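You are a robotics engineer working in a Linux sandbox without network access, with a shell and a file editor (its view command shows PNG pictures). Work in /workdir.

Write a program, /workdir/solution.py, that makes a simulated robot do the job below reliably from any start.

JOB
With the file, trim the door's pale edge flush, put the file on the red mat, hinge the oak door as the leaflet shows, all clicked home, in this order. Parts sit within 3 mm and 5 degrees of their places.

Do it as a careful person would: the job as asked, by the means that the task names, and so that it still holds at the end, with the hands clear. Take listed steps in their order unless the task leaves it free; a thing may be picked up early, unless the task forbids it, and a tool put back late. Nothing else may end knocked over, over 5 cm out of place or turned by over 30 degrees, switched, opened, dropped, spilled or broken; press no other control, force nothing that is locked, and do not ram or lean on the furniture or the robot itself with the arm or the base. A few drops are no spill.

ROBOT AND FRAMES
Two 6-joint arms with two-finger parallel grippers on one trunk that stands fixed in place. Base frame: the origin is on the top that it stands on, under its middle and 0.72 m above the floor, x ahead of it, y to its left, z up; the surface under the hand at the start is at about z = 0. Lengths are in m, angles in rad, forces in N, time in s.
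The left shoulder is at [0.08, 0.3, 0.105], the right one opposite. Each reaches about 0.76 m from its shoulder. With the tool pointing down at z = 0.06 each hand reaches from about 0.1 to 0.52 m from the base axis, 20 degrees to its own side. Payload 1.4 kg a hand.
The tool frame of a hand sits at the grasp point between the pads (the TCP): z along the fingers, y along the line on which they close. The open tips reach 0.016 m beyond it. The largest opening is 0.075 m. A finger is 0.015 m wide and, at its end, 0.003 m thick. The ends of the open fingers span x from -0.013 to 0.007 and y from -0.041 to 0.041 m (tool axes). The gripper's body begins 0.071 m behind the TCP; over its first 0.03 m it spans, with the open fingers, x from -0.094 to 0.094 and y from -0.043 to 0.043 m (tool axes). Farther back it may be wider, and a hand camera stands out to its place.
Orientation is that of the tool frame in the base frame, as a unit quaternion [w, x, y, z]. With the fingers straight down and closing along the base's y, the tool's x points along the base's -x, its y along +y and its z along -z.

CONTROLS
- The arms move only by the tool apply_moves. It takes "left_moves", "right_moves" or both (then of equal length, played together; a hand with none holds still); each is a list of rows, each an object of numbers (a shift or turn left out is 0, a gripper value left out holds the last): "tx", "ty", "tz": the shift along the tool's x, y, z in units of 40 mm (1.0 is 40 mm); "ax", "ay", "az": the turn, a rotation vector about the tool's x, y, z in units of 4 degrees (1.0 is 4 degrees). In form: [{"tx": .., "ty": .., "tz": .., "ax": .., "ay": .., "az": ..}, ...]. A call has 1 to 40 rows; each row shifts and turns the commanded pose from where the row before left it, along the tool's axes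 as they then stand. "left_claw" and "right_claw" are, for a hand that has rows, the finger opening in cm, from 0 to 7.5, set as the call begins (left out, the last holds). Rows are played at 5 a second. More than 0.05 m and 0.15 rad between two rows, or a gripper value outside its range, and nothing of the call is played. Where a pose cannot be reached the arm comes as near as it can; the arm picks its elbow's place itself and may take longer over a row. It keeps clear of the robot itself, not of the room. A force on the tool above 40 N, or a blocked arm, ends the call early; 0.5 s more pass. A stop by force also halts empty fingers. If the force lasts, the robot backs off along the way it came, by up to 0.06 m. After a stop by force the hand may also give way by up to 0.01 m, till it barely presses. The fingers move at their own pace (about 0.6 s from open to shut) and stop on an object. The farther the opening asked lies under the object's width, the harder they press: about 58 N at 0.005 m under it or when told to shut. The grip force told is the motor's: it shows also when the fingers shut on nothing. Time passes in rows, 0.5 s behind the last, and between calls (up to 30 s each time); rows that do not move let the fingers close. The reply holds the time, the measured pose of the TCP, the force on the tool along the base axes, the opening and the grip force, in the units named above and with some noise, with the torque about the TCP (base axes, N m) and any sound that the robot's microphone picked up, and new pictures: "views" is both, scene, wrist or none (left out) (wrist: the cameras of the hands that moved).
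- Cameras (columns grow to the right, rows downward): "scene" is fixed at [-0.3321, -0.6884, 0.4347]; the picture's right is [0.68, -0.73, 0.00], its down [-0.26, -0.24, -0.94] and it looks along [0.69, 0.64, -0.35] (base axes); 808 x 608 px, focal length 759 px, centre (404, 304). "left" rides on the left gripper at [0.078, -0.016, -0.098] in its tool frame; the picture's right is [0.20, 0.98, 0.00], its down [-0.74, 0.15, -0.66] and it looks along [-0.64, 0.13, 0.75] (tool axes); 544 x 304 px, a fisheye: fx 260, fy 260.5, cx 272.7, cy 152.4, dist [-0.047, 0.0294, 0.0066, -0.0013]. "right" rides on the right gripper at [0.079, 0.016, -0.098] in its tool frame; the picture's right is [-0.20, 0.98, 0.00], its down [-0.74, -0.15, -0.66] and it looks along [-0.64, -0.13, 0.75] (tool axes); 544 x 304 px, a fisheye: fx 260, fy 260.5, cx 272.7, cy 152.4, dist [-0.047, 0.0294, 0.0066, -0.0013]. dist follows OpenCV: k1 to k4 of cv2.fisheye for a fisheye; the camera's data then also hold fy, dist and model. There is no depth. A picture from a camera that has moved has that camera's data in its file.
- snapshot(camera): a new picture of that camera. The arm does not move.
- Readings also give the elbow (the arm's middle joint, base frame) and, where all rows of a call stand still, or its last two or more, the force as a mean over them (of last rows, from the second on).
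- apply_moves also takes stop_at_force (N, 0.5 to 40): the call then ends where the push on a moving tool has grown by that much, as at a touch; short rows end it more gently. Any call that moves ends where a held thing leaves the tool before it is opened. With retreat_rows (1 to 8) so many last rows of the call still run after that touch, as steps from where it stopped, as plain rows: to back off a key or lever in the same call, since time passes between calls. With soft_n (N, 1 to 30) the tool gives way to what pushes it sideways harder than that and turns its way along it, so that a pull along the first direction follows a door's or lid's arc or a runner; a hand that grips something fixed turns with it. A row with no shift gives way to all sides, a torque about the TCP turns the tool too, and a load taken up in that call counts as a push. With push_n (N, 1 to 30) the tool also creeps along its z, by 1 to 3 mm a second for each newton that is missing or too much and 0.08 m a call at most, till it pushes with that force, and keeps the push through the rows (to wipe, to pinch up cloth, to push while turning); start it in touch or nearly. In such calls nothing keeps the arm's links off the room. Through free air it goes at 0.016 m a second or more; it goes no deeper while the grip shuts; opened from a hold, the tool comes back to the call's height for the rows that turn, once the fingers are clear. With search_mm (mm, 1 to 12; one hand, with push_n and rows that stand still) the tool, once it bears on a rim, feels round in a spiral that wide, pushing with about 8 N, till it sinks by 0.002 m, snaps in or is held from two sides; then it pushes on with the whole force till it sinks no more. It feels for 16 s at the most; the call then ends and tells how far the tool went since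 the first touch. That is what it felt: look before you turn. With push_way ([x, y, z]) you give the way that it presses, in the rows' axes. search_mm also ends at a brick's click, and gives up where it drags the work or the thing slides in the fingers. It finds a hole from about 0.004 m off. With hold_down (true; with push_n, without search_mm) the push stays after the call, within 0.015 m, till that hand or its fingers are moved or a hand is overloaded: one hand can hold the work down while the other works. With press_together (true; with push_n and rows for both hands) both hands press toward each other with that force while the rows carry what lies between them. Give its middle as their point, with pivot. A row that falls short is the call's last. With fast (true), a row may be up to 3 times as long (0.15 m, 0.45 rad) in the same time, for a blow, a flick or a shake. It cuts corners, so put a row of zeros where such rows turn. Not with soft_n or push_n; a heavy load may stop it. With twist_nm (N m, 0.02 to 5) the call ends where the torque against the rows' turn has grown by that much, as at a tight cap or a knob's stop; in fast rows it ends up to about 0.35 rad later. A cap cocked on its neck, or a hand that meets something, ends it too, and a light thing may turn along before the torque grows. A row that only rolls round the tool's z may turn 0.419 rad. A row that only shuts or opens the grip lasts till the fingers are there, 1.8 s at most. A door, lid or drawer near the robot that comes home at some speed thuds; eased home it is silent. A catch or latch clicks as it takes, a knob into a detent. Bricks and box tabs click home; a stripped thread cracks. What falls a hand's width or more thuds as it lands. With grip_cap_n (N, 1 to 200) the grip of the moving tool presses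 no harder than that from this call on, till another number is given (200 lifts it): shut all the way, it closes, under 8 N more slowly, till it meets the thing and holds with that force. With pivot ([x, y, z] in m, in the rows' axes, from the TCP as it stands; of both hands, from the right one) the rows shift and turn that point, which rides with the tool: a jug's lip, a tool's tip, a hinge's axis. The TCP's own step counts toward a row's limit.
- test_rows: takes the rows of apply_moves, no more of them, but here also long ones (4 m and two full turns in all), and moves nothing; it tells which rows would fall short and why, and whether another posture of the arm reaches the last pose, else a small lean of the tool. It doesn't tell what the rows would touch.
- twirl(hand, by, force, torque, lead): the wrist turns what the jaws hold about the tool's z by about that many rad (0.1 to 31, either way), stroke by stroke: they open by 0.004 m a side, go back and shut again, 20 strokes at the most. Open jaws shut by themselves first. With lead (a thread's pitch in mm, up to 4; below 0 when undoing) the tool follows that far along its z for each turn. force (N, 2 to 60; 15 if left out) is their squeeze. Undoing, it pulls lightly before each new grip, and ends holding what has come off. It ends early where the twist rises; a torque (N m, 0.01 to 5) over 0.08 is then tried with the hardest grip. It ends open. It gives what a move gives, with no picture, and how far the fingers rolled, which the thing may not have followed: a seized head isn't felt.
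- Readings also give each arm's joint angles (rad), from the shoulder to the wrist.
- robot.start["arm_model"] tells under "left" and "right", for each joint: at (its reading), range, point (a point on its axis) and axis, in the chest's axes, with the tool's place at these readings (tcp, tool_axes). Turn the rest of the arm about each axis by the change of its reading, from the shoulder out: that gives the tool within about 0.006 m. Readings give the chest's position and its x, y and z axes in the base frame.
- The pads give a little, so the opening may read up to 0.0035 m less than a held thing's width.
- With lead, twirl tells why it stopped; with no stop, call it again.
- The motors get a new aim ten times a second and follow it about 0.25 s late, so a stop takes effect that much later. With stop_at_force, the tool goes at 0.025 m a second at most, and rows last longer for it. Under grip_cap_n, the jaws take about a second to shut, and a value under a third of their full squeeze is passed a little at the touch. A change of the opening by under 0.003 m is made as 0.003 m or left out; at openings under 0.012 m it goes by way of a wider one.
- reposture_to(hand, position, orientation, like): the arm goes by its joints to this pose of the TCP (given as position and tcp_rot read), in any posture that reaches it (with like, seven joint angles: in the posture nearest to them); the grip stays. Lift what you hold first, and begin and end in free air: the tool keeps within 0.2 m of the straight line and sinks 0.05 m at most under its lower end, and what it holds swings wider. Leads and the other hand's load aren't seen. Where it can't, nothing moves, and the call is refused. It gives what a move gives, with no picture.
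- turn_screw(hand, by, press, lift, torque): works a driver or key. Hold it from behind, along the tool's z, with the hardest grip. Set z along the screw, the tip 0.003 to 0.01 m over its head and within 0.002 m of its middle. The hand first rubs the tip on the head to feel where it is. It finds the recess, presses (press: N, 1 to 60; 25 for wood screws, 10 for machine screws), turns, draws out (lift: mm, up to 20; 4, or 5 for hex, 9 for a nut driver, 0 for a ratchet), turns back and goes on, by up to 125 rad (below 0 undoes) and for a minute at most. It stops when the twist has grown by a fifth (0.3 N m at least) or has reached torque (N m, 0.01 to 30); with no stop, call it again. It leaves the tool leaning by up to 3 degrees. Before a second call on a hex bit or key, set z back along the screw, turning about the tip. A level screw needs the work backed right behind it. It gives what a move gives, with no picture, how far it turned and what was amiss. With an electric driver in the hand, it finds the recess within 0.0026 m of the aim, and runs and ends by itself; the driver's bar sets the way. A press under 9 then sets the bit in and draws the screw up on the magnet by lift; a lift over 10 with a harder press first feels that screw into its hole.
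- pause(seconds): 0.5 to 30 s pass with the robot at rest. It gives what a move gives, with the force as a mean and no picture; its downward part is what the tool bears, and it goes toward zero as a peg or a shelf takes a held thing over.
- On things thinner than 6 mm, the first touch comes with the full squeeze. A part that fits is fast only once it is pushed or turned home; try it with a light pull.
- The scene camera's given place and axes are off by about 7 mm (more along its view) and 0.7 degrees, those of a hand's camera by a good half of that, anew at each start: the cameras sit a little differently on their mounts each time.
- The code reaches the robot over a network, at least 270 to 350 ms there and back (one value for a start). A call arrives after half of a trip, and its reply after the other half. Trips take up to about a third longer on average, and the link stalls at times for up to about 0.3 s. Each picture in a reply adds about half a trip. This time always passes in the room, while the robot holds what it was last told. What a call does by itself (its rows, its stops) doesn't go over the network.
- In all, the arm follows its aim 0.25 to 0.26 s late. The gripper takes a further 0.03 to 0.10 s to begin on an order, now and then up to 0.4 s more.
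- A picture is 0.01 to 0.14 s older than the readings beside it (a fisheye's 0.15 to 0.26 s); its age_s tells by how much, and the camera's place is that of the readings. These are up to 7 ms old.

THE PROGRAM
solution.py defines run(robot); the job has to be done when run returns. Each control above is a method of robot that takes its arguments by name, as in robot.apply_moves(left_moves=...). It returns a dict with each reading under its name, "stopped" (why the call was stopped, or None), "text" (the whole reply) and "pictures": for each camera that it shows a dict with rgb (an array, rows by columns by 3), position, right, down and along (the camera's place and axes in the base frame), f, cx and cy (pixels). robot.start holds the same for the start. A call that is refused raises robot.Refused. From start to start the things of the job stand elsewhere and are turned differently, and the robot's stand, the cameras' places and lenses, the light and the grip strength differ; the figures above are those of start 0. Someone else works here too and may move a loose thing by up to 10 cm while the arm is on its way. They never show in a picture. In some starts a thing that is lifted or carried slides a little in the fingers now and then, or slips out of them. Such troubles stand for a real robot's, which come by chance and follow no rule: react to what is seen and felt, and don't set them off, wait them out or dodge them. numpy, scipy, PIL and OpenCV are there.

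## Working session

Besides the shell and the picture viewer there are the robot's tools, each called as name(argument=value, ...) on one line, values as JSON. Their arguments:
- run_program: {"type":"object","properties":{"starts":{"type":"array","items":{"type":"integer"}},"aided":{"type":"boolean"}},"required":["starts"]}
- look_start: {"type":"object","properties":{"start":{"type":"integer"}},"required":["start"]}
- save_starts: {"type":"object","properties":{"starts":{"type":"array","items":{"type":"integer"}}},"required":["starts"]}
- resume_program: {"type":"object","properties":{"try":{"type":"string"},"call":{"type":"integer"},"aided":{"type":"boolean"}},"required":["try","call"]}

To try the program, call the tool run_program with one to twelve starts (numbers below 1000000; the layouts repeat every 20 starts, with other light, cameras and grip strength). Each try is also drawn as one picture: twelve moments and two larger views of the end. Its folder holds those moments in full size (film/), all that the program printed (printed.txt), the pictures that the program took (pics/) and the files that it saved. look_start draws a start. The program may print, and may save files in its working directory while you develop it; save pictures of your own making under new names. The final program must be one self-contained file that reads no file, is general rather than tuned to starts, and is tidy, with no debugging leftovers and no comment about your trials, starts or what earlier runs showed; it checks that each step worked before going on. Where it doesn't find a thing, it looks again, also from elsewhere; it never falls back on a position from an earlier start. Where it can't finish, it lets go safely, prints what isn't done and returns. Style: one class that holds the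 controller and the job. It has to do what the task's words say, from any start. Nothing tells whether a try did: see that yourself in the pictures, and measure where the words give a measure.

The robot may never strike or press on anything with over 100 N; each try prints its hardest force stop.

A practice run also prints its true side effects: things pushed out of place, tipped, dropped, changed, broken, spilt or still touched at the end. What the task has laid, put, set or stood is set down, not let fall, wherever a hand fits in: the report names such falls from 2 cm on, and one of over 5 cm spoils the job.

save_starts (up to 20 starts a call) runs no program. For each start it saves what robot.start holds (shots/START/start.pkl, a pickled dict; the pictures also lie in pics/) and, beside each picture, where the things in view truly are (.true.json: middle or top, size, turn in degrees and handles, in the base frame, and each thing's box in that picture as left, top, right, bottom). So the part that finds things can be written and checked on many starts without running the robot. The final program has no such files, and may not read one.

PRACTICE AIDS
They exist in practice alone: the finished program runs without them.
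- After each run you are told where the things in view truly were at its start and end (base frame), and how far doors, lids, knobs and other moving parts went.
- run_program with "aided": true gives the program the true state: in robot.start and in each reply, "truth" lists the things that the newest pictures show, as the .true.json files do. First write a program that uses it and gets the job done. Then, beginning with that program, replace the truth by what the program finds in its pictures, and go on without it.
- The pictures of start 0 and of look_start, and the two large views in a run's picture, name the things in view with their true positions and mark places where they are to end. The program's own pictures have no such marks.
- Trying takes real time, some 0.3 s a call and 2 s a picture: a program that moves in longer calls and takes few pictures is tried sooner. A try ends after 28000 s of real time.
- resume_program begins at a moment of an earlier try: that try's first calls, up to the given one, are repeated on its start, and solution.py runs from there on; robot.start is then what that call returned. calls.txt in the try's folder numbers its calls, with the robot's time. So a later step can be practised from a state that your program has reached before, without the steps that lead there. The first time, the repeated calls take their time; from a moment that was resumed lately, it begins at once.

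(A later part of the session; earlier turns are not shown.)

```bash
cd /workdir/dev/src; cat 00_head.py 10_geometry.py 20_pictures.py
```

```text
"""Files the oak door's edge band flush, puts the file back and fits hinges, pins and covers.

All places are in the board's frame: its origin lies on the table under the board's middle,
x points away from the robot and y to its left. Lengths are in m.
"""
from types import SimpleNamespace as Record

import cv2
import numpy as np
from scipy.spatial.transform import Rotation

HANDS = ("left", "right")
EX, EY, EZ = np.eye(3)

# The job board and what is fixed on it.
BOARD_HALF, BOARD_TOP = (0.175, 0.43), 0.018
MAT_Y, MAT_HALF, MAT_TOP = -0.305, (0.17, 0.118), 0.0205
DOOR_X, DOOR_HALF, DOOR_TOP = -0.05, (0.1, 0.15), 0.05
CUP_X, CUP_Y, CUP_RADIUS = 0.0275, 0.085, 0.0176
HOLE_X, HOLE_Y, HOLE_RADIUS = 0.018, 0.024, 0.00255
HOLDERS = {"hinge": ((-0.12, 0.235), (-0.12, 0.335)),
           "pin": ((0, 0.21), (0, 0.255), (0, 0.3), (0, 0.345)),
           "cover": ((0.075, 0.235), (0.075, 0.285))}
BOARD_BOX = ((-0.175, -0.43, 0), (0.175, 0.43, BOARD_TOP))
DOOR_BOX = ((-0.15, -0.15, 0.032), (0.05, 0.15, DOOR_TOP))

# Maps of heights cover this part of the table, a cell for each millimetre.
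MAP_CORNER, MAP_SIZE = np.array([-0.55, -0.75]), (1000, 1600)

# On a hinge, from its cup's middle at the flange's underside: the flange's top and the cover's slot.
FLANGE_TOP, SLOT_X, ARM_TOP = 0.003, 0.0392, 0.022

# The gripper in the tool frame: sections (z, x from, x to, thickness) of a finger, and the
# corner of the fingertips that the hand's camera sees.
FINGER = ((0.016, -0.003, 0.006, 0.003), (-0.005, -0.02, 0.006, 0.008), (-0.043, -0.054, 0.006, 0.027),
          (-0.072, -0.085, 0.006, 0.016))
TIP = np.array([0.006, 0.0, 0.016])

# The joints: the masses that they carry (kg), their motors' stiffness (N m / rad), the sag of the middle
# four that readings miss (rad / N m), how far friction lets them trail their aim, and half the first one's play.
LINK_MASSES = np.array([1.47, 0.98, 0.47, 0.4, 0.6])
STIFFNESS = np.array([80.0, 80.0, 80.0, 10.0, 10.0, 10.0])
SAG = np.array([0.001, 0.0027, 0.014, 0.03])
TRAIL = np.radians([0.18, 0.5, 0.5, 0.22, 0.27, 0.22])
PLAY = np.radians(0.12)


# ---------------------------------------------------------------------- geometry
# These take single vectors and poses (4 x 4 matrices) or whole arrays of them.


def turn(vector):
    """Rotation matrix of a rotation vector."""
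    vector = np.asarray(vector, float)
    return Rotation.from_rotvec(vector.reshape(-1, 3)).as_matrix().reshape(vector.shape + (3,))


def turn_about(axis, degrees):
    return turn(np.radians(degrees)[..., None] * np.asarray(axis))


def turn_vector(matrix):
    return Rotation.from_matrix(matrix.reshape(-1, 3, 3)).as_rotvec().reshape(matrix.shape[:-1])


def length(vector):
    return np.linalg.norm(vector, axis=-1)


def unit(vector):
    return np.asarray(vector) / (length(vector)[..., None] + 1e-12)


def wrapped(angle):
    return (angle + np.pi) % (2 * np.pi) - np.pi


def pose(position=(0, 0, 0), rotation=np.eye(3)):
    matrix = np.zeros(np.broadcast_shapes(np.shape(position)[:-1], rotation.shape[:-2]) + (4, 4))
    matrix[..., :3, :3], matrix[..., :3, 3], matrix[..., 3, 3] = rotation, position, 1
    return matrix


def inverse(frame):
    back = np.swapaxes(frame[..., :3, :3], -1, -2)
    return pose(-(back @ frame[..., :3, 3:])[..., 0], back)


def apply(frame, points):
    points = np.asarray(points)
    if points.ndim == 1:
        return frame[..., :3, :3] @ points + frame[..., :3, 3]
    return points @ np.swapaxes(frame[..., :3, :3], -1, -2) + frame[..., None, :3, 3]


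def nudged(frame, twist):
    """The frame shifted by twist[:3] and turned about its own origin by twist[3:]."""
    return pose(frame[..., :3, 3] + twist[..., :3], turn(twist[..., 3:]) @ frame[..., :3, :3])


def shifted(frame, shift):
    return pose(frame[..., :3, 3] + shift, frame[..., :3, :3])


def twist_between(first, second):
    rotation = second[..., :3, :3] @ np.swapaxes(first[..., :3, :3], -1, -2)
    return np.concatenate([second[..., :3, 3] - first[..., :3, 3], turn_vector(rotation)], -1)


def squared_up(axes):
    left, _, right = np.linalg.svd(np.asarray(axes, float))
    return left @ right


def heading(frame):
    """The way of a frame's x axis, seen from above (degrees)."""
    return np.degrees(np.arctan2(frame[..., 1, 0], frame[..., 0, 0]))


def tool_pose(position, yaw=0.0, pitch=0.0):
    """Fingers down, the camera looking along yaw, then leant forward by pitch (degrees)."""
    return pose(position, turn_about(EZ, yaw) @ turn_about(-EY, pitch) @ np.diag([-1.0, 1.0, -1.0]))


def combinations(*choices):
    """A flat array for each list of choices; together they run through all combinations."""
    return [grid.ravel() for grid in np.meshgrid(*choices, indexing="ij")]


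def plane_grid(xs, ys, height):
    return np.stack(np.broadcast_arrays(xs[:, None], ys[None, :], height), -1)


def line(first, second, step):
    """Points and tangents along a straight edge."""
    first, second = np.array(first, float), np.array(second, float)
    count = max(1, round(length(second - first) / step))
    share = (np.arange(count) + 0.5) / count
    return first + share[:, None] * (second - first), np.tile(unit(second - first), (count, 1))


def ring(middle, radius, count):
    """Points and tangents round a level circle."""
    angle = np.arange(count) * 2 * np.pi / count
    return (np.asarray(middle) + radius * np.c_[np.cos(angle), np.sin(angle), 0 * angle],
            np.c_[-np.sin(angle), np.cos(angle), 0 * angle])


def box_entry(eye, rays, low, high):
    """After how many ray lengths each ray from eye enters the box; infinite where it passes by."""
    with np.errstate(all="ignore"):
        first, second = (np.array(low) - eye) / rays, (np.array(high) - eye) / rays
    enter, leave = np.minimum(first, second).max(-1), np.maximum(first, second).min(-1)
    return np.where((enter < leave) & (leave > 0), enter, np.inf)


# ---------------------------------------------------------------------- pictures


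def make_view(picture, frame=None):
    if frame is None:
        frame = pose(picture["position"], squared_up(np.array([picture[k] for k in ("right", "down", "along")]).T))
    return Record(rgb=picture["rgb"], frame=frame, dist=picture.get("dist"),
                  focal=np.array([picture["f"], picture.get("fy", picture["f"])]),
                  centre=np.array([picture["cx"], picture["cy"]]))


def project(view, points, frame=None):
    frame = view.frame if frame is None else frame
    local = (np.asarray(points, float) - frame[:3, 3]) @ frame[:3, :3]
    if view.dist is None:
        return local[..., :2] / np.maximum(local[..., 2:], 1e-3) * view.focal + view.centre
    radius = np.hypot(local[..., 0], local[..., 1]) + 1e-12
    angle = np.minimum(np.arctan2(radius, local[..., 2]), 1.5)
    bent = angle * np.polyval(np.r_[view.dist[::-1], 1], angle * angle)
    return local[..., :2] * (bent / radius)[..., None] * view.focal + view.centre


def sample(image, pixels, border=0, mode=cv2.INTER_LINEAR):
    return cv2.remap(image, np.ascontiguousarray(pixels, np.float32), None, mode, borderValue=border)


def fill_hull(mask, view, points):
    outline = cv2.convexHull(np.round(project(view, points) * 16).astype(np.int32))
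    cv2.fillConvexPoly(mask, outline, 1, shift=4)


def redness(rgb):
    """1 on the red mat, 0 on wood and everything else."""
    rgb = rgb.astype(np.float32) + 4
    ratio = (rgb[..., 0] - 2 * rgb[..., 1] + rgb[..., 2]) / rgb.sum(-1)
    return np.clip((ratio - 0.12) / 0.14, 0, 1)


def find_tip(view, guess):
    """The pixel at the very end of a dark finger, if it stands out from what is behind it."""
    corner, zoom = np.round(guess).astype(int) - 24, 4
    patch = view.rgb[corner[1]:corner[1] + 48, corner[0]:corner[0] + 48].astype(np.float32)
    patch = cv2.resize(patch, None, fx=zoom, fy=zoom, interpolation=cv2.INTER_CUBIC)
    root = patch[-12:].reshape(-1, 3)
    finger = np.median(root[root[:, 0] <= np.percentile(root[:, 0], 20)], 0)
    behind = np.median(patch[:30].reshape(-1, 3), 0) - finger
    if length(behind) < 40:
        return None
    dark = ((patch - finger) @ behind / (behind @ behind) < 0.5).astype(np.uint8)
    _, labels, stats, _ = cv2.connectedComponentsWithStats(dark)
    if len(stats) < 2:
        return None
    rows, columns = np.nonzero(labels == 1 + stats[1:, cv2.CC_STAT_AREA].argmax())
    end = rows < rows.min() + 5
    if rows.min() < 8 or np.ptp(columns[end]) > 36:
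        return None
    return (np.array([columns[end].mean(), rows.min()]) + 0.5) / zoom - 0.5 + corner


def board_edges(eye):
    """The edges of door, board and mat that show from eye: points, tangents and tints.

    A tint is the change of colour from an edge's left to its right; it is zero where any change will do.
    """
    near, far, side = DOOR_X - DOOR_HALF[0], DOOR_X + DOOR_HALF[0], DOOR_HALF[1]
    any_change, lighter, off_wood, off_red = np.zeros(3), np.ones(3) / 3, np.array([-1, 0, 1]), np.array([-0.5, 0.5, 0])
    edges = [(line((far, -side, DOOR_TOP), (far, side, DOOR_TOP), 0.004), any_change)]
    for sign in (1, -1):
        edges.append((line((near, sign * side, DOOR_TOP), (far, sign * side, DOOR_TOP), 0.004), any_change))
        edges.append((ring((CUP_X, sign * CUP_Y, DOOR_TOP), CUP_RADIUS, 24), any_change))
        edges += [(ring((HOLE_X, sign * CUP_Y + y, DOOR_TOP), HOLE_RADIUS, 8), lighter) for y in (HOLE_Y, -HOLE_Y)]
    edges += [(ring((*middle, BOARD_TOP), HOLE_RADIUS, 8), lighter) for middle in HOLDERS["pin"]]
    x, y = BOARD_HALF
    corners = np.array([(x, -0.18, 0), (x, y, 0), (-x, y, 0), (-x, -0.18, 0)])
    for first, second in zip(corners, corners[1:]):
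        outside = np.cross(unit(second - first), EZ) @ (eye - first) / eye[2]
        top = line(first + BOARD_TOP * EZ, second + BOARD_TOP * EZ, 0.005)
        edges += [(top, off_wood)] if outside < 0 else [(line(first, second, 0.005), off_wood)]
        edges += [(top, -lighter)] if outside > 0.15 else []
    corners = [(*np.add(corner, (0, MAT_Y)), MAT_TOP) for corner in rectangle(-MAT_HALF[0], *MAT_HALF)]
    edges += [(line(corners[i - 1], corners[i], 0.005), off_red) for i in range(4)]
    points, tangents, tints = (np.vstack(part) for part in zip(*[(*edge, edge[0] * 0 + tint) for edge, tint in edges]))
    entry = box_entry(eye, points - eye, (near - 0.015, -side - 0.015, 0), (far + 0.015, side + 0.015, 0.056))
    shown = (points[:, 2] == DOOR_TOP) | (entry > 0.985)
    return points[shown], tangents[shown], tints[shown]


def edge_profiles(view, frame, reach):
    """The board's edge points with their normals in the picture, their weights, and the colour change across each.

    The change is sampled in half pixels out to reach; it is negative where the view is blocked.
    """
    points, tangents, tints = board_edges(frame[:3, 3])
    pixels = project(view, points, frame)
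    stride = (project(view, points + tangents * 1e-4, frame) - pixels) * 40
    along = unit(stride)
    normals = np.c_[-along[:, 1], along[:, 0]]
    steps = np.arange(-reach - 0.5, reach + 0.75, 0.5)
    spots = pixels[:, None] + steps[None, :, None] * normals[:, None]
    colours = sum(sample(view.smooth, spots + k * along[:, None]) for k in (-1, 0, 1)) / 3
    change = (colours[:, 2:] - colours[:, :-2]) / (cv2.blur(colours, (21, 1))[:, 1:-1] + 12)
    change = np.where(tints.any(1)[:, None], (change @ tints[:, :, None])[..., 0].clip(0), length(change) / 3 ** 0.5)
    change[sample(view.blocked, spots, 1, cv2.INTER_NEAREST)[:, 1:-1] > 0] = -1e-6
    return points, normals, np.minimum(length(stride) / 4, 1), steps[1:-1], change


def strongest_edges(steps, change, spread):
    """Offset of the likeliest edge in each profile, and whether there is one."""
    rows = np.arange(len(change))
    best = (change * np.exp(-0.5 * (steps / spread) ** 2)).argmax(1)
    for _ in range(2):
        best = np.clip(best, 1, len(steps) - 2)
        best += np.stack([change[rows, best + k] for k in (-1, 0, 1)], 1).argmax(1) - 1
    best = np.clip(best, 1, len(steps) - 2)
    before, peak, after = (change[rows, best + k] for k in (-1, 0, 1))
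    offset = steps[best] + 0.25 * np.clip((before - after) / np.minimum(before - 2 * peak + after, -1e-9), -2, 2)
    return offset, (peak > 0.018) & (before >= 0) & (after >= 0) & (peak >= before) & (peak >= after)


def camera_slopes(view, frame, points, normals):
    """How far each edge point moves across its edge for a twist of the camera."""
    pixels = project(view, points, frame)
    shift = np.stack([((pixels - project(view, points + 1e-6 * axis, frame)) * normals).sum(1) / 1e-6
                      for axis in np.eye(3)], 1)
    return np.hstack([shift, np.cross(points - frame[:3, 3], shift)])


def fit_board(view, doubt, twist, reaches):
    """Moves the camera until the board's edges lie on those of the picture.

    Returns the camera's twist, its remaining doubt and the share of edge points that agree.
    """
    stiffness = np.linalg.inv(doubt)
    for reach in reaches:
        frame = nudged(view.frame, twist)
        points, normals, trust, steps, change = edge_profiles(view, frame, reach + 1)
        offsets, found = strongest_edges(steps, change, reach)
        trust = trust * (change[:, len(steps) // 2] >= 0)
        slopes, begun = camera_slopes(view, frame, points, normals), twist
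        for _ in range(5):
            miss = slopes @ (twist - begun) - offsets
            weights = 3 * found * trust / (1 + (5 * miss / reach) ** 2) ** 2
            normal = slopes.T @ (slopes * weights[:, None]) + stiffness
            twist = twist - np.linalg.solve(normal, slopes.T @ (weights * miss) + stiffness @ twist)
    agree = trust[found & (np.abs(miss) < 0.7)].sum() / max(trust.sum(), 20)
    return twist, np.linalg.inv(normal), agree


def rough_twists(view, doubt, random):
    """A few camera twists that lay the board's edges near strong edges of the picture."""
    points, normals, trust, steps, change = edge_profiles(view, view.frame, 60)
    slopes, root = camera_slopes(view, view.frame, points, normals), np.linalg.cholesky(doubt)
    strength = (trust[:, None] * change ** 2 / (change ** 2 + 0.05 ** 2)).astype(np.float32)
    draws = random.normal(size=(3000, 6))
    for blur, scatter in ((10, 0.3), (6, 0.15), (4, 0.07), (2, 0.03)):
        blurred = cv2.GaussianBlur(strength, (6 * blur + 1, 1), blur)
        columns = np.clip((draws @ root.T @ slopes.T - steps[0]) * 2, 0, len(steps) - 1).astype(int)
        scores = blurred[np.arange(len(points)), columns].sum(1) - 0.3 * (draws ** 2).sum(1)
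        best = draws[np.argsort(-scores)[:40]]
        draws = np.repeat(best, 40, 0) + scatter * random.normal(size=(1600, 6))
    return best[::10] @ root.T
```

```bash
cd /workdir/dev/src; cat 30_shapes.py
```

```text
# ---------------------------------------------------------------------- the shapes of things


def rectangle(x_from, x_to, half_width):
    return [(x_to, half_width), (x_from, half_width), (x_from, -half_width), (x_to, -half_width)]


def circle(radius, x=0.0, count=20):
    return ring((x, 0, 0), radius, count)[0][:, :2]


def prism(outline, low, high, shade=0):
    """An upright convex solid; its shade is 1 if it is pale, -1 if it is dark and 0 if it mirrors."""
    bottom, top = (np.c_[outline, np.full(len(outline), z)] for z in (low, high))
    normals = np.vstack([unit(np.cross(np.roll(top, -1, 0) - top, EZ)), EZ, -EZ])
    edges = [line(rim[i - 1], rim[i], 0.002) for rim in (bottom, top) for i in range(len(rim))]
    rims = sum(len(points) for points, _ in edges)
    edges += [line(first, second, 0.002) for first, second in zip(bottom, top)]
    points, tangents = (np.vstack(part) for part in zip(*edges))
    return Record(normals=normals, offsets=(normals * np.vstack([top, top[0], bottom[0]])).sum(1),
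                  points=points, tangents=tangents, corners=np.vstack([bottom, top]), shade=shade,
                  sharp=(np.arange(len(points)) < rims) | (len(outline) < 12))


def front_of(solids, points, way):
    """For sight lines through points, along way to the eye: how far ahead the nearest surface is, and its shade."""
    ahead, shade = np.full(len(points), -np.inf), np.zeros(len(points))
    for solid in solids:
        slopes = solid.normals @ way + 1e-12
        steps = (solid.offsets - points @ solid.normals.T) / slopes
        enter, leave = steps[:, slopes < 0].max(1), steps[:, slopes > 0].min(1)
        nearer = (enter < leave) & (leave > ahead)
        ahead[nearer], shade[nearer] = leave[nearer], solid.shade
    return ahead, shade


def edge_table(solids, count):
    """For each way of looking, in steps of 10 degrees, count points on the edges that show.

    A row holds the point, the way across the edge to its paler side, the length that it stands
    for (mm), and whether the paler side is known.
    """
    points, tangents = np.vstack([s.points for s in solids]), np.vstack([s.tangents for s in solids])
    sharp = np.concatenate([solid.sharp for solid in solids])
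    table = np.zeros((19, 36, count, 8), np.float32)
    for row, column in np.ndindex(19, 36):
        way = turn_about(EZ, 10.0 * column) @ turn_about(EY, 10.0 * row + 0.1) @ EZ
        across = np.cross(tangents, way)
        (first, shade), (second, other) = (front_of(solids, points + side * 1e-4 * unit(across), way) for side in (1, -1))
        rim = np.minimum(first, second) < -0.01
        shown = (np.maximum(first, second) < np.where(sharp, 0.0008, 0.002)) & (sharp | rim)
        weights = 2 * length(across) * shown * np.where(rim | (shade != other), 1, np.where(shade < 0, 0.15, 0.6))
        picked = np.searchsorted(np.cumsum(weights), (np.arange(count) + 0.5) / count * weights.sum())
        table[row, column] = np.c_[points, unit(across) * np.where(shade < other, -1, 1)[:, None],
                                   np.full(len(points), weights.sum() / count), shade != other][picked]
    return table


def make_grips(choices):
    """Tool poses on a part, with their widths and costs.

    A choice gives the line that the fingers close on, the width, the point between the pads, how far
    the tips reach beyond it, and a cost; the tool may stand at any angle round that line.
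    """
    angles, frames = np.arange(0.0, 360.0, 4.0), []
    for closing, _, middle, depth, _ in choices:
        along = np.roll(closing, 1)
        rotations = turn_about(closing, angles) @ np.c_[np.cross(closing, along), closing, along]
        frames.append(pose(middle, rotations) @ pose((0.3 * depth - 0.0015, 0, depth - TIP[2])))
    widths, costs = (np.repeat([choice[i] for choice in choices], len(angles)) for i in (1, 4))
    return Record(frames=np.concatenate(frames), widths=widths, costs=costs)


def make_shape(name, solids, count, rests, turns, grips):
    """A kind of part. It rests turned about x by one of rests, and looks the same in so many turns about z."""
    corners = np.vstack([solid.corners for solid in solids])
    rests, twins = turn_about(EX, np.array(rests, float)), turn_about(EZ, np.arange(turns) * 360.0 / turns)
    return Record(name=name, solids=solids, table=edge_table(solids, count), corners=corners,
                  middle=(corners.min(0) + corners.max(0)) / 2, radius=length(np.ptp(corners, axis=0)) / 2,
                  rests=rests, ups=(rests[:, 2] @ twins).reshape(-1, 3), twins=pose(rotation=twins),
                  grips=make_grips(grips))


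def make_shapes():
    """Each part's origin lies on the face that it is seated with."""
    flange = [(0.018, 0.017), (-0.001, 0.032), (-0.0185, 0.032), (-0.0185, -0.032), (-0.001, -0.032), (0.018, -0.017)]
    hinge = [prism(circle(0.017), -0.011, 0), prism(flange, 0, 0.0026),
             prism(rectangle(-0.0128, 0.011, 0.0104), 0.0026, FLANGE_TOP, -1),
             prism(rectangle(-0.0036, 0.0085, 0.006), FLANGE_TOP, 0.0126),
             prism(rectangle(0.0085, 0.069, 0.0075), 0.008, ARM_TOP - 0.0002),
             prism(rectangle(SLOT_X - 0.0102, SLOT_X + 0.0105, 0.003), ARM_TOP - 0.0002, ARM_TOP),
             prism(circle(0.0035, 0.0635, 12), ARM_TOP - 0.0002, ARM_TOP)]
    hinge_grips = [(closing, 0.015, (x, 0, 0.016), 0.005, cost)
                   for closing in (EY, -EY) for x, cost in ((0.023, 0), (0.034, 0.5))]
    pin = [prism(circle(0.0065), 0, 0.0095, 1), prism(circle(0.0022, count=12), -0.0117, 0, 1)]
    pin_grips = [(EY, 0.013, (0, 0, 0.0055), depth, cost) for depth, cost in ((0.0035, 0), (0.0016, 0.4))]
    pin_grips += [(closing, 0.022, (0, 0, -0.001), 0.004, 2) for closing in (EZ, -EZ)]
    cover = [prism(rectangle(-0.0182, 0.0182, 0.0079), 0, 0.0073, -1),
             prism(rectangle(-0.01, 0.01, 0.0025), -0.0061, 0, -1)]
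    cover_grips = [(closing, width, (0, 0, z), depth, cost + more)
                   for closing, width, cost in ((EY, 0.016, 0), (EX, 0.037, 0.4))
                   for z, depth, more in ((0.0042, 0.0024, 0), (0.0053, 0.0013, 0.5))]
    return {"hinge": make_shape("hinge", hinge, 160, (0,), 1, hinge_grips),
            "pin": make_shape("pin", pin, 50, (0, 90, 180), 24, pin_grips),
            "cover": make_shape("cover", cover, 64, (0, 41, 90, 180), 2, cover_grips)}


def map_cells(points):
    return (points[..., 1::-1] - MAP_CORNER[::-1]) * 1000


def height_under(heights, points):
    cells = np.clip(np.rint(map_cells(points)).astype(np.int32), 0, (MAP_SIZE[1] - 1, MAP_SIZE[0] - 1))
    return heights[cells[..., 1], cells[..., 0]]


def draw_level(heights, outline, height, middle=(0, 0)):
    cells = np.rint(map_cells(np.add(outline, middle)) * 16).astype(np.int32)
    cv2.fillConvexPoly(heights, cv2.convexHull(cells), height, shift=4)


def make_floor():
    """The heights of table, board and door. Holes are drawn wide, so that their parts fit in with ease."""
    floor = np.zeros(MAP_SIZE, np.float32)
    draw_level(floor, rectangle(-BOARD_HALF[0], *BOARD_HALF), BOARD_TOP)
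    draw_level(floor, rectangle(-MAT_HALF[0], *MAT_HALF), MAT_TOP, (0, MAT_Y))
    for x, y in zip(*combinations((-0.1, 0.1), (-0.15, 0.15))):
        draw_level(floor, rectangle(-0.016, 0.016, 0.016), 0.041, (DOOR_X + x, y))
    draw_level(floor, rectangle(-DOOR_HALF[0], *DOOR_HALF), DOOR_TOP, (DOOR_X, 0))
    for y in (CUP_Y, -CUP_Y):
        draw_level(floor, circle(CUP_RADIUS + 0.002), 0.038, (CUP_X, y))
    for middle in HOLDERS["hinge"]:
        draw_level(floor, circle(CUP_RADIUS + 0.002), 0.006, middle)
        draw_level(floor, rectangle(0.053, 0.063, 0.005), 0.026, middle)
    for middle in HOLDERS["pin"]:
        draw_level(floor, circle(0.004), 0.005, middle)
    for middle in HOLDERS["cover"]:
        draw_level(floor, rectangle(-0.012, 0.012, 0.004), 0.011, middle)
    return floor


def gap_under(heights, points):
    return (points[..., 2] - height_under(heights, points)).min(-1)


def dropped(shape, frames, floor):
    """The part's poses, raised or lowered until it touches the floor."""
    return shifted(frames, -gap_under(floor, apply(frames, shape.corners))[..., None] * EZ)


# ---------------------------------------------------------------------- fitting shapes to pictures


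def make_window(view, spot, radius, boxes=(BOARD_BOX, DOOR_BOX)):
    """What a view shows round spot, as a plain camera would see it: edge maps at three blurs.

    A map holds the way to the paler side, as long as the edge is sure, and how far the sight reaches.
    """
    eye, focal = view.frame[:3, 3], 300.0
    along = unit(spot - eye)
    right = unit(np.cross(view.frame[:3, 1], along))
    frame = pose(eye, np.c_[right, np.cross(along, right), along])
    half = int(min(focal * radius / length(spot - eye), 160)) + 6
    steps = np.arange(-half, half + 1) / focal
    rays = plane_grid(steps, steps, 1.0).transpose(1, 0, 2) @ frame[:3, :3].T
    pixels = project(view, eye + rays)
    colours = sample(view.rgb, pixels, mode=cv2.INTER_CUBIC).astype(np.float32)
    light = cv2.GaussianBlur(colours, (0, 0), 5) + 12
    reach = np.min([box_entry(eye, rays, *box) for box in boxes], 0).clip(0, 2) + 0.001 if boxes else 2
    free = 1 - cv2.dilate(sample(view.gripper, pixels, 1, cv2.INTER_NEAREST), np.ones((5, 5), np.uint8))
    maps = []
    for blur in (3.0, 1.7, 0.9):
        smooth = cv2.GaussianBlur(colours, (0, 0), blur)
        slope = (cv2.Scharr(smooth, -1, 1, 0) + 1j * cv2.Scharr(smooth, -1, 0, 1)) * (blur + 1) / 16 / light
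        way = np.sqrt((slope ** 2).mean(-1))
        way *= np.where((way * slope[..., 2].conj()).real < 0, -1, 1) * free
        way /= cv2.dilate(np.abs(way), np.ones((int(3 * blur) | 3,) * 2, np.uint8)) + 0.05
        maps.append(np.dstack([way.real, way.imag, reach * free]).astype(np.float32))
    return Record(back=inverse(frame), focal=focal, half=half, maps=maps, colours=colours)


def edge_match(shape, window, frames, level):
    """For each pose of the part: the length of its edges that the window confirms, and of those in sight (mm)."""
    local = (window.back @ frames).astype(np.float32)
    way = unit(-(apply(local, shape.middle)[:, None] @ local[:, :3, :3])[:, 0])
    rows = shape.table[np.rint(np.degrees(np.arccos(way[:, 2].clip(-1, 1))) / 10).astype(int),
                       np.rint(np.degrees(np.arctan2(way[:, 1], way[:, 0])) / 10).astype(int) % 36]
    rows = rows[:, ::1 if level else 2]
    points, across = apply(local, rows[..., :3]), rows[..., 3:6] @ local[:, :2, :3].transpose(0, 2, 1)
    found = sample(window.maps[level], points[..., :2] * (window.focal / points[..., 2:]) + window.half)
    along = found[..., 0] * across[..., 0] + found[..., 1] * across[..., 1]
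    along = np.where(rows[..., 7] > 0, np.maximum(along, 0), np.abs(along))
    weights = rows[..., 6] * (points[..., 2] < found[..., 2]) * (1 if level else 2)
    return (weights * along ** 3 / (found[..., 0] ** 2 + found[..., 1] ** 2 + 1e-6)).sum(1), weights.sum(1)


def fit_score(shape, windows, frames, level):
    return sum(np.dot((1, -0.3), edge_match(shape, window, frames, level)) for window in windows)


def rest_cost(shape, frames, floor):
    """Counts against poses that sink into the floor, float over it, lean or are upside down."""
    gap = gap_under(floor, apply(frames, shape.corners)) * 1000
    lean = np.degrees(np.arccos((frames[:, 2, :3] @ shape.ups.T).max(1).clip(-1, 1)))
    faults = 2 * np.clip(-gap - 1, 0, 8) + np.clip(gap - 1, 0, 6) + np.minimum(lean / 3, 3) + 2 * (frames[:, 2, 2] < -0.9)
    return shape.radius * 80 * faults


def fit_shape(shape, windows, frames, cost, random, freedom=np.ones(6), stages=((0, 40), (1, 14), (2, 5), (2, 2))):
    """Climbs from the best of these poses to the one that suits the windows; returns it and its score."""
    for stage, (level, keep) in enumerate(stages):
        scores = fit_score(shape, windows, frames, level) - cost(frames)
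        best = np.argsort(-scores)[:keep]
        frames, scores, brood = frames[best], scores[best], 160 // len(best) + 4
        for _ in range(8):
            sizes = 0.003 * 0.55 ** stage * random.uniform(0.3, 1, (len(frames), brood, 1)) ** 2
            twists = random.normal(size=(len(frames), brood, 6)) * sizes * np.repeat([1, 1.2 / shape.radius], 3)
            twists[:, ::2] *= (1, 1, 0, 0, 0, 1)
            middles = frames @ pose(shape.middle)
            tried = (nudged(middles[:, None], twists * freedom) @ pose(-shape.middle)).reshape(-1, 4, 4)
            results = (fit_score(shape, windows, tried, level) - cost(tried)).reshape(-1, brood)
            better = results.max(1) > scores
            frames[better] = tried[np.arange(len(frames)) * brood + results.argmax(1)][better]
            scores = np.maximum(scores, results.max(1))
    return frames[scores.argmax()], scores.max()


def rest_guesses(shape, rest, spot, spread, count, floor, random):
    """Poses in which the part might lie within spread of spot."""
    leans = random.normal(size=(count, 3)) * (0.28, 0.28, 0) * (random.random((count, 1)) < 0.5)
    rotations = turn_about(EZ, random.uniform(0, 360, count)) @ turn(leans) @ rest
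    middles = spot + random.uniform(-spread, spread, (count, 3))
    return dropped(shape, pose(middles - rotations @ shape.middle, rotations), floor)


def levelled(shape, frame):
    """A fitted pose without the small lean that a fit leaves; a round part's y axis is laid level."""
    if len(shape.twins) > 2:
        side = unit(np.cross(frame[:3, 2], EZ))
        frame = pose(frame[:3, 3], np.c_[np.cross(side, frame[:3, 2]), side, frame[:3, 2]])
    ups = shape.ups @ frame[:3, :3].T
    lean = np.cross(ups[ups[:, 2].argmax()], EZ)
    if length(lean) > 0.003 / (shape.radius + 0.004):
        return frame
    return nudged(frame @ pose(shape.middle), np.r_[0, 0, 0, lean]) @ pose(-shape.middle)


def in_sight(view, spots):
    """Whether neither the gripper nor the board hides these spots from the view."""
    eye, spots = view.frame[:3, 3], np.asarray(spots)
    hidden = sample(view.gripper, project(view, spots).reshape((1, 1, 2) if spots.ndim == 1 else (len(spots), -1, 2)),
                    1, cv2.INTER_NEAREST).reshape(spots.shape[:-1])
    return (hidden == 0) & unblocked(eye, spots)


def unblocked(eyes, spots):
    return np.minimum(box_entry(eyes, spots - eyes, *BOARD_BOX), box_entry(eyes, spots - eyes, *DOOR_BOX)) > 1


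def blobs(view, grid, shade):
    """Small pale or dark patches on the grid that are less brown than wood, as (strength, spot)."""
    colours = np.log(cv2.GaussianBlur(sample(view.smooth, project(view, grid)), (0, 0), 1.1) + 12)
    image = shade * (colours[..., 2] if shade > 0 else colours.mean(2))
    around = np.maximum(*(cv2.morphologyEx(image, cv2.MORPH_OPEN, np.ones(size)) for size in ((27, 1), (1, 27))))
    seen = in_sight(view, grid) & (length(grid - view.frame[:3, 3]) < 0.42)
    if seen.sum() < 100:
        return []
    brown = colours[..., 0] - colours[..., 2]
    neutral = np.clip((max(np.percentile(brown[seen], 90), 0.45) - brown - 0.06) / 0.1, 0, 1)
    strength = cv2.GaussianBlur((image - around) * neutral * cv2.erode(np.uint8(seen), None), (0, 0), 2 - shade / 2)
    peaks = (strength == cv2.dilate(strength, np.ones((9, 9)))) & (strength > 0.08)
    return list(zip(strength[peaks], grid[peaks]))
```

```bash
cd /workdir/dev/src; cat 40_arms.py 45_moves.py 50_sight.py
```

```text
class DoorJob:
    """The controller of both arms and the job that they do."""

    def __init__(self, robot):
        self.robot = robot
        self.reading = robot.start
        self.random = np.random.default_rng(0)
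        self.board = np.eye(4)
        self.arms = {hand: self.make_arm(hand) for hand in HANDS}
        for hand, arm in self.arms.items():
            arm.aim = self.read_joints(hand)
        self.shapes, self.floor, self.parts = make_shapes(), make_floor(), []

    # ------------------------------------------------------------------ the arms

    def make_arm(self, hand):
        """An arm's nominal chain with all joints at zero, and the errors that pictures will tell.

        They are: its base's shift (3), joint offsets (6), joint sag (4), the camera's turn (3), its base's lean (2).
        """
        start = self.robot.start
        model, used = start["arm_model"][hand], [0, 1, 3, 4, 5, 6]
        chest = pose(start["chest position"], squared_up(np.array(start["chest axes"]).T))
        spread = np.r_[0.02, 0.02, 0.002, [0.03, 0.02, 0.03, 0.03, 0.03, 0.03], 0.4 * SAG, [0.007] * 3, 0.005, 0.008]
        arm = Record(used=used, limits=np.array(model["range"])[used],
                     points=apply(chest, np.array(model["point"])[used]),
                     axes=unit(np.array(model["axis"])[used]) @ chest[:3, :3].T,
                     tool=chest @ pose(model["tcp"], squared_up(np.array(model["tool_axes"]).T)),
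                     mount=inverse(self.read_pose(hand)) @ make_view(start["pictures"][hand]).frame,
                     errors=np.r_[np.zeros(9), SAG, np.zeros(4), -0.015], doubt=np.diag(spread ** 2),
                     local=np.eye(4), play=0.0, tips=[], sighted=False, held=None)
        arm.tool, arm.points, arm.axes = self.chain(arm, -np.array(model["at"])[used])
        return arm

    def read_pose(self, hand):
        w, x, y, z = self.reading[hand + "_tcp_rot"]
        return pose(self.reading[hand + "_position"], Rotation.from_quat([x, y, z, w]).as_matrix())

    def read_joints(self, hand):
        """The joint angles, sharpened by the tool's pose, which is told more finely."""
        arm = self.arms[hand]
        joints = np.array(self.reading[hand + "_joint angles"])[arm.used]
        tool, points, axes = self.chain(arm, joints)
        slopes = np.vstack([np.cross(axes, tool[:3, 3] - points).T / 1e-4, axes.T / 1e-3, np.eye(6) / 1e-3])
        miss = twist_between(tool, self.read_pose(hand)) / np.repeat([1e-4, 1e-3], 3)
        return joints + np.linalg.lstsq(slopes, np.r_[miss, np.zeros(6)], rcond=None)[0]

    def opening(self, hand):
        return self.reading[hand + "_grip_width"]

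    @staticmethod
    def chain(arm, joints):
        """The tool's pose and the joints' points and axes in the base frame."""
        rotations = turn(arm.axes * joints[..., None])
        frames = pose(arm.points - (rotations @ arm.points[..., None])[..., 0], rotations)
        for i in range(1, 6):
            frames[..., i, :, :] = frames[..., i - 1, :, :] @ frames[..., i, :, :]
        points, axes = ((frames[..., :3, :3] @ vectors[..., None])[..., 0] for vectors in (arm.points, arm.axes))
        return frames[..., 5, :, :] @ arm.tool, points + frames[..., :3, 3], axes

    @staticmethod
    def unchain(arm, tool):
        """The joint angles for a tool pose in the base frame: elbow up, the wrist ahead of the base."""
        base, shoulder, elbow, hand = arm.points[:4]
        wrist = np.array([arm.points[5, 0], base[1], arm.points[5, 2]])
        motion, mirror = tool @ inverse(arm.tool), np.diag([1, np.sign(base[1]), 1])
        way = (apply(motion, wrist) - base) @ mirror
        bearing = np.arctan2(way[..., 1], way[..., 0])
        rest = turn_about(EZ, -np.degrees(bearing)) @ mirror @ motion[..., :3, :3] @ mirror
        pitch = np.arctan2(-rest[..., 0, 1], -rest[..., 2, 1]) % (2 * np.pi)
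        out = np.hypot(way[..., 0], way[..., 1]) + base[0] - shoulder[0] - length(wrist - hand) * np.sin(pitch)
        up = way[..., 2] + base[2] - shoulder[2] - length(wrist - hand) * np.cos(pitch)
        upper, fore = length(elbow - shoulder), length(hand - elbow)
        bend = np.arccos(np.clip((out ** 2 + up ** 2 - upper ** 2 - fore ** 2) / (2 * upper * fore), -1, 1))
        lean = np.arctan2(out, up) - np.arctan2(fore * np.sin(bend), upper + fore * np.cos(bend))
        bend = bend - np.arctan2(hand[0] - elbow[0], hand[2] - elbow[2])
        return np.stack([-bearing, lean, bend, pitch - lean - bend, np.arccos(np.clip(rest[..., 1, 1], -1, 1)),
                         np.arctan2(-rest[..., 1, 0], rest[..., 1, 2])], -1)

    def loads(self, arm, joints):
        """Gravity's torque on each joint."""
        tool, points, axes = self.chain(arm, joints)
        ends = np.concatenate([points[..., 2:5, :], points[..., 4:, :]], -2)
        ends[..., 4, :] += 0.04 * tool[..., :3, 2]
        carried = np.triu(np.ones((6, 5)), -1) * LINK_MASSES
        levers = carried @ (points[..., 1:, :] + ends) / 2 - carried.sum(1)[:, None] * points
        return -9.81 * (axes[..., 0] * levers[..., 1] - axes[..., 1] * levers[..., 0])

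    def true_chain(self, hand, joints):
        """Like chain, but with the arm's errors, in the board's frame."""
        arm = self.arms[hand]
        bent = joints + arm.errors[3:9] + np.r_[0, arm.errors[9:13], 0] * self.loads(arm, joints)
        tool, points, axes = self.chain(arm, bent + np.eye(6)[0] * arm.play)
        frame = self.base_frame(hand)
        return frame @ tool, apply(frame, points), axes @ frame[:3, :3].T

    def base_frame(self, hand):
        arm = self.arms[hand]
        lean = pose(arm.points[0], turn(np.r_[arm.errors[16:], 0])) @ pose(-arm.points[0])
        return shifted(inverse(self.board) @ lean, arm.errors[:3])

    def foot(self, hand):
        """Where the arm stands on the table."""
        return apply(self.base_frame(hand), self.arms[hand].points[0]) * (1, 1, 0)

    def tool(self, hand):
        """Where the tool truly is: the arm's model, and what the last picture added to it."""
        return self.true_chain(hand, self.read_joints(hand))[0] @ self.arms[hand].local

    def mount(self, hand):
        arm = self.arms[hand]
        return pose(TIP, turn(arm.errors[13:16])) @ pose(-TIP) @ arm.mount

    def solve(self, hand, target, rounds=3):
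        """The joint readings that bring the tool to target; slack tells whether the arm can take them."""
        arm, back = self.arms[hand], inverse(self.base_frame(hand))
        wanted = self.unchain(arm, back @ target @ inverse(arm.local))
        joints = wanted - arm.errors[3:9]
        for _ in range(rounds):
            change = wanted - self.unchain(arm, back @ self.true_chain(hand, joints)[0])
            joints = joints + np.clip(change, -0.05, 0.05) * (wanted[..., 2:3] > 0.3)
        return joints

    def slack(self, hand, joints):
        """The angle left to the nearest joint limit, or to a stretched elbow."""
        limits = self.arms[hand].limits
        return np.minimum(np.minimum(joints - limits[:, 0], limits[:, 1] - joints).min(-1), joints[..., 2] - 0.4)

    # ------------------------------------------------------------------ moves

    def send(self, hand, aims, step, rest=0, claw=None, picture=False, **options):
        """Leads the arm's aim through these joint angles; tells whether all rows ran."""
        arm, rows = self.arms[hand], []
        here = self.chain(arm, arm.aim)[0]
        for aim in aims:
            there = self.chain(arm, aim)[0]
            twist = twist_between(here, there)
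            count = int(np.ceil(max(length(twist[:3]) / step, length(twist[3:]) / 0.14, 1e-6)))
            for i in range(count):
                axes = nudged(here, twist * i / count)[:3, :3].T
                values = np.r_[axes @ twist[:3] / 0.04, np.degrees(axes @ twist[3:]) / 4] / count
                rows.append(dict(zip(("tx", "ty", "tz", "ax", "ay", "az"), values.tolist())))
            here, arm.aim = there, aim
        rows += [{}] * rest
        if claw is not None:
            options[hand + "_claw"] = float(np.clip(claw * 100, 0, 7.5))
        for first in range(0, len(rows), 40):
            views = "wrist" if picture and first + 40 >= len(rows) else "none"
            before = self.read_joints(hand)
            self.reading = self.robot.apply_moves(**{hand + "_moves": rows[first:first + 40]}, views=views, **options)
            arm.play = np.clip(arm.play + before[0] - self.read_joints(hand)[0], -PLAY, PLAY)
            if self.reading["stopped"] or "out of reach" in self.reading["text"]:
                arm.aim = self.read_joints(hand)
                return False
        return True

    def follow(self, hand, path, step, **options):
        """Takes the arm through free air along these joint readings, leading each joint by its friction."""
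        arm, here, aims = self.arms[hand], self.read_joints(hand), []
        side, play = np.clip((arm.aim - here) / TRAIL, -1, 1), arm.play
        for there in path:
            share = np.clip((there - here) / np.radians(0.1), -1, 1)
            side, play = side * (1 - abs(share)) + share, play * (1 - abs(share[0])) - share[0] * PLAY
            aims.append(there + side * TRAIL + np.eye(6)[0] * (arm.play - play))
            here = there
        done = self.send(hand, aims, step, **options)
        here = self.read_joints(hand)
        arm.aim = here + np.clip(arm.aim - here, -TRAIL, TRAIL)
        return done

    def move(self, hand, *targets, step=0.03, **options):
        """Straight moves from target to target."""
        path = self.solve(hand, np.array(targets))
        return self.slack(hand, path).min() > 0 and self.follow(hand, path, step, **options)

    def swing(self, hand, *stations, **options):
        """A move by the joints, through the joint readings of stations."""
        path, here = [], self.read_joints(hand)
        for there in stations:
            count = int(np.ceil(max(np.abs(there - here).max() / 0.09, 1)))
            path += list(np.linspace(here, there, count + 1)[1:])
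            here = there
        return self.follow(hand, path, 0.045, **options)

    def press(self, hand, spot, targets, forces, **options):
        """A row for each tool pose and force: the joints' give makes that force at the tool's spot."""
        joints = self.solve(hand, targets)
        if self.slack(hand, joints).min() < 0:
            return False
        _, points, axes = self.true_chain(hand, joints)
        torques = np.cross(axes, apply(targets, spot)[..., None, :] - points) @ np.asarray(forces)[..., None]
        return self.send(hand, np.atleast_2d(joints + torques[..., 0] / STIFFNESS), 0.03, **options)

    def settle(self, hand, target, within=0.0005, tries=5):
        """Works the tool to target against the joints' friction; tells by how much it misses."""
        for attempt in range(tries + 1):
            miss = twist_between(self.tool(hand), target)
            off = max(length(miss[:3]), 0.04 * length(miss[3:]))
            if off < within or attempt == tries or not self.move(hand, target):
                return off

    # ------------------------------------------------------------------ seeing where the hands are

    def find_board(self, views, weights):
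        """Lays the mat's outline over the red that the views show; tells whether it fits."""
        step, best = 0.004, (0, None)
        xs, ys = np.arange(0.0, 0.64, step), np.arange(-0.7, 0.25, step)
        size = np.round(np.array(MAT_HALF) * 2 / step).astype(int)
        outline = np.pad(np.ones(size, np.float32), 8, constant_values=-3)
        for yaw in np.radians(np.arange(-20, 21, 2)):
            grid = plane_grid(xs, ys, MAT_TOP) @ turn(EZ * yaw).T
            red = sum(weight * sample(redness(view.rgb), project(view, grid)) for view, weight in zip(views, weights))
            scores = cv2.GaussianBlur(cv2.matchTemplate(red, outline, cv2.TM_CCORR), (0, 0), 2)
            if scores.max() > best[0]:
                row, column = np.unravel_index(scores.argmax(), scores.shape) + (np.array(outline.shape) - 1) / 2
                middle = np.array([xs[0] + row * step, ys[0] + column * step - MAT_Y, 0])
                best = (scores.max(), pose(turn(EZ * yaw) @ middle, turn(EZ * yaw)))
        if best[0] < 0.15 * size.prod():
            return False
        self.board = best[1]
        return True

    def gripper_mask(self, view, tool, opening):
        """Where the picture shows the gripper itself or lies outside the lens."""
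        rows, columns = np.indices(view.rgb.shape[:2])
        mask = (np.hypot(columns - view.centre[0], rows - view.centre[1]) > 268).astype(np.uint8)
        mask[:2] = mask[-2:] = 1
        hulls = [[(x, y, -0.072) for x in (-0.09, 0.008) for y in np.linspace(-0.05, 0.05, 7)]]
        for sign in (1, -1):
            sections = [[(x, sign * (opening / 2 + y), z) for x in (back, front) for y in (0, thick)]
                        for z, back, front, thick in FINGER]
            hulls += [first + second for first, second in zip(sections, sections[1:])]
        for hull in hulls:
            fill_hull(mask, view, apply(tool, hull))
        return mask

    def calibrate_mount(self, hand, picture):
        """Places the camera on the hand by where it sees the open fingertips."""
        arm = self.arms[hand]
        view = make_view(picture, arm.mount)
        tips = TIP + np.outer((1, -1), EY) * (self.opening(hand) / 2 + 0.0015)
        found = [find_tip(view, pixel) for pixel in project(view, tips)]
        if any(pixel is None for pixel in found):
            return
        frame = arm.mount
        for _ in range(4):
            miss = (project(view, tips, frame) - found).ravel()
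            slopes = np.stack([(project(view, tips, shifted(frame, 1e-6 * axis)) - found).ravel() - miss
                               for axis in np.eye(3)], 1) / 1e-6
            frame = shifted(frame, -np.linalg.lstsq(slopes, miss, rcond=None)[0])
        if np.abs(miss).max() < 1.5 and length(frame[:3, 3] - arm.mount[:3, 3]) < 0.02:
            arm.tips.append(frame[:3, 3])
            arm.mount = pose(np.median(arm.tips, 0), frame[:3, :3])

    def look(self, hand):
        """A picture from the hand, with the camera placed by the board's edges; the arm learns from it."""
        picture = (self.reading.get("pictures") or {}).get(hand)
        if picture is None:
            picture = self.robot.snapshot(camera=hand)["pictures"][hand]
        self.reading = dict(self.reading, pictures=None)
        arm, joints = self.arms[hand], self.read_joints(hand)
        if len(arm.tips) < 5 and self.opening(hand) > 0.07:
            self.calibrate_mount(hand, picture)
        tool, points, axes = self.true_chain(hand, joints)
        view = make_view(picture, tool @ self.mount(hand))
        view.hand, view.smooth = hand, cv2.GaussianBlur(view.rgb.astype(np.float32), (0, 0), 0.7)
        view.gripper = self.gripper_mask(view, tool, self.opening(hand))
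        view.blocked = cv2.dilate(self.hidden(view, tool), np.ones((9, 9), np.uint8))

        eye = view.frame[:3, 3]
        by_joint = np.vstack([np.cross(axes, eye - points).T, axes.T])
        by_mount = np.vstack([np.cross(tool[:3, :3].T, eye - apply(tool, TIP)).T, tool[:3, :3]])
        by_lean = np.vstack([np.cross((EX, EY), eye - points[0]).T, np.eye(3, 2)])
        slopes = np.hstack([np.eye(6, 3), by_joint, (by_joint * self.loads(arm, joints))[:, 1:5], by_mount, by_lean])
        doubt = slopes @ arm.doubt @ slopes.T + by_joint @ by_joint.T * 0.002 ** 2 + np.diag([4e-4] * 3 + [1e-3] * 3) ** 2
        fits = [fit_board(view, doubt, np.zeros(6), (7, 4, 3, 2.5))]
        if fits[0][2] < 0.7 or not arm.sighted:
            fits += [fit_board(view, doubt, twist, (7, 4, 3, 2.5)) for twist in rough_twists(view, 3 * doubt, self.random)]
        twist, left, view.agree = max(fits, key=lambda fit: fit[2])
        view.twist, view.doubt = twist, doubt
        if view.agree > (0.35 if arm.sighted else 0.6):
            gain = arm.doubt @ slopes.T @ np.linalg.inv(doubt)
            arm.errors = arm.errors + gain @ twist
            arm.doubt = arm.doubt - gain @ (doubt - left) @ gain.T + np.diag(0.05 * gain @ twist) ** 2
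            arm.sighted, view.frame, view.doubt = True, nudged(view.frame, twist), left
        view.tool = view.frame @ inverse(self.mount(hand))
        arm.local = inverse(self.true_chain(hand, joints)[0]) @ view.tool
        return view

    def hidden(self, view, tool):
        """Where the gripper or a known part may hide the board's edges."""
        mask, held = view.gripper.copy(), self.arms[view.hand].held
        for part in self.parts:
            frame = tool @ part.in_hand if part is held else part.pose
            if (frame[:3, 3] - view.frame[:3, 3]) @ view.frame[:3, 2] > 0.03:
                for solid in part.shape.solids:
                    fill_hull(mask, view, apply(frame, solid.corners))
        return mask
```

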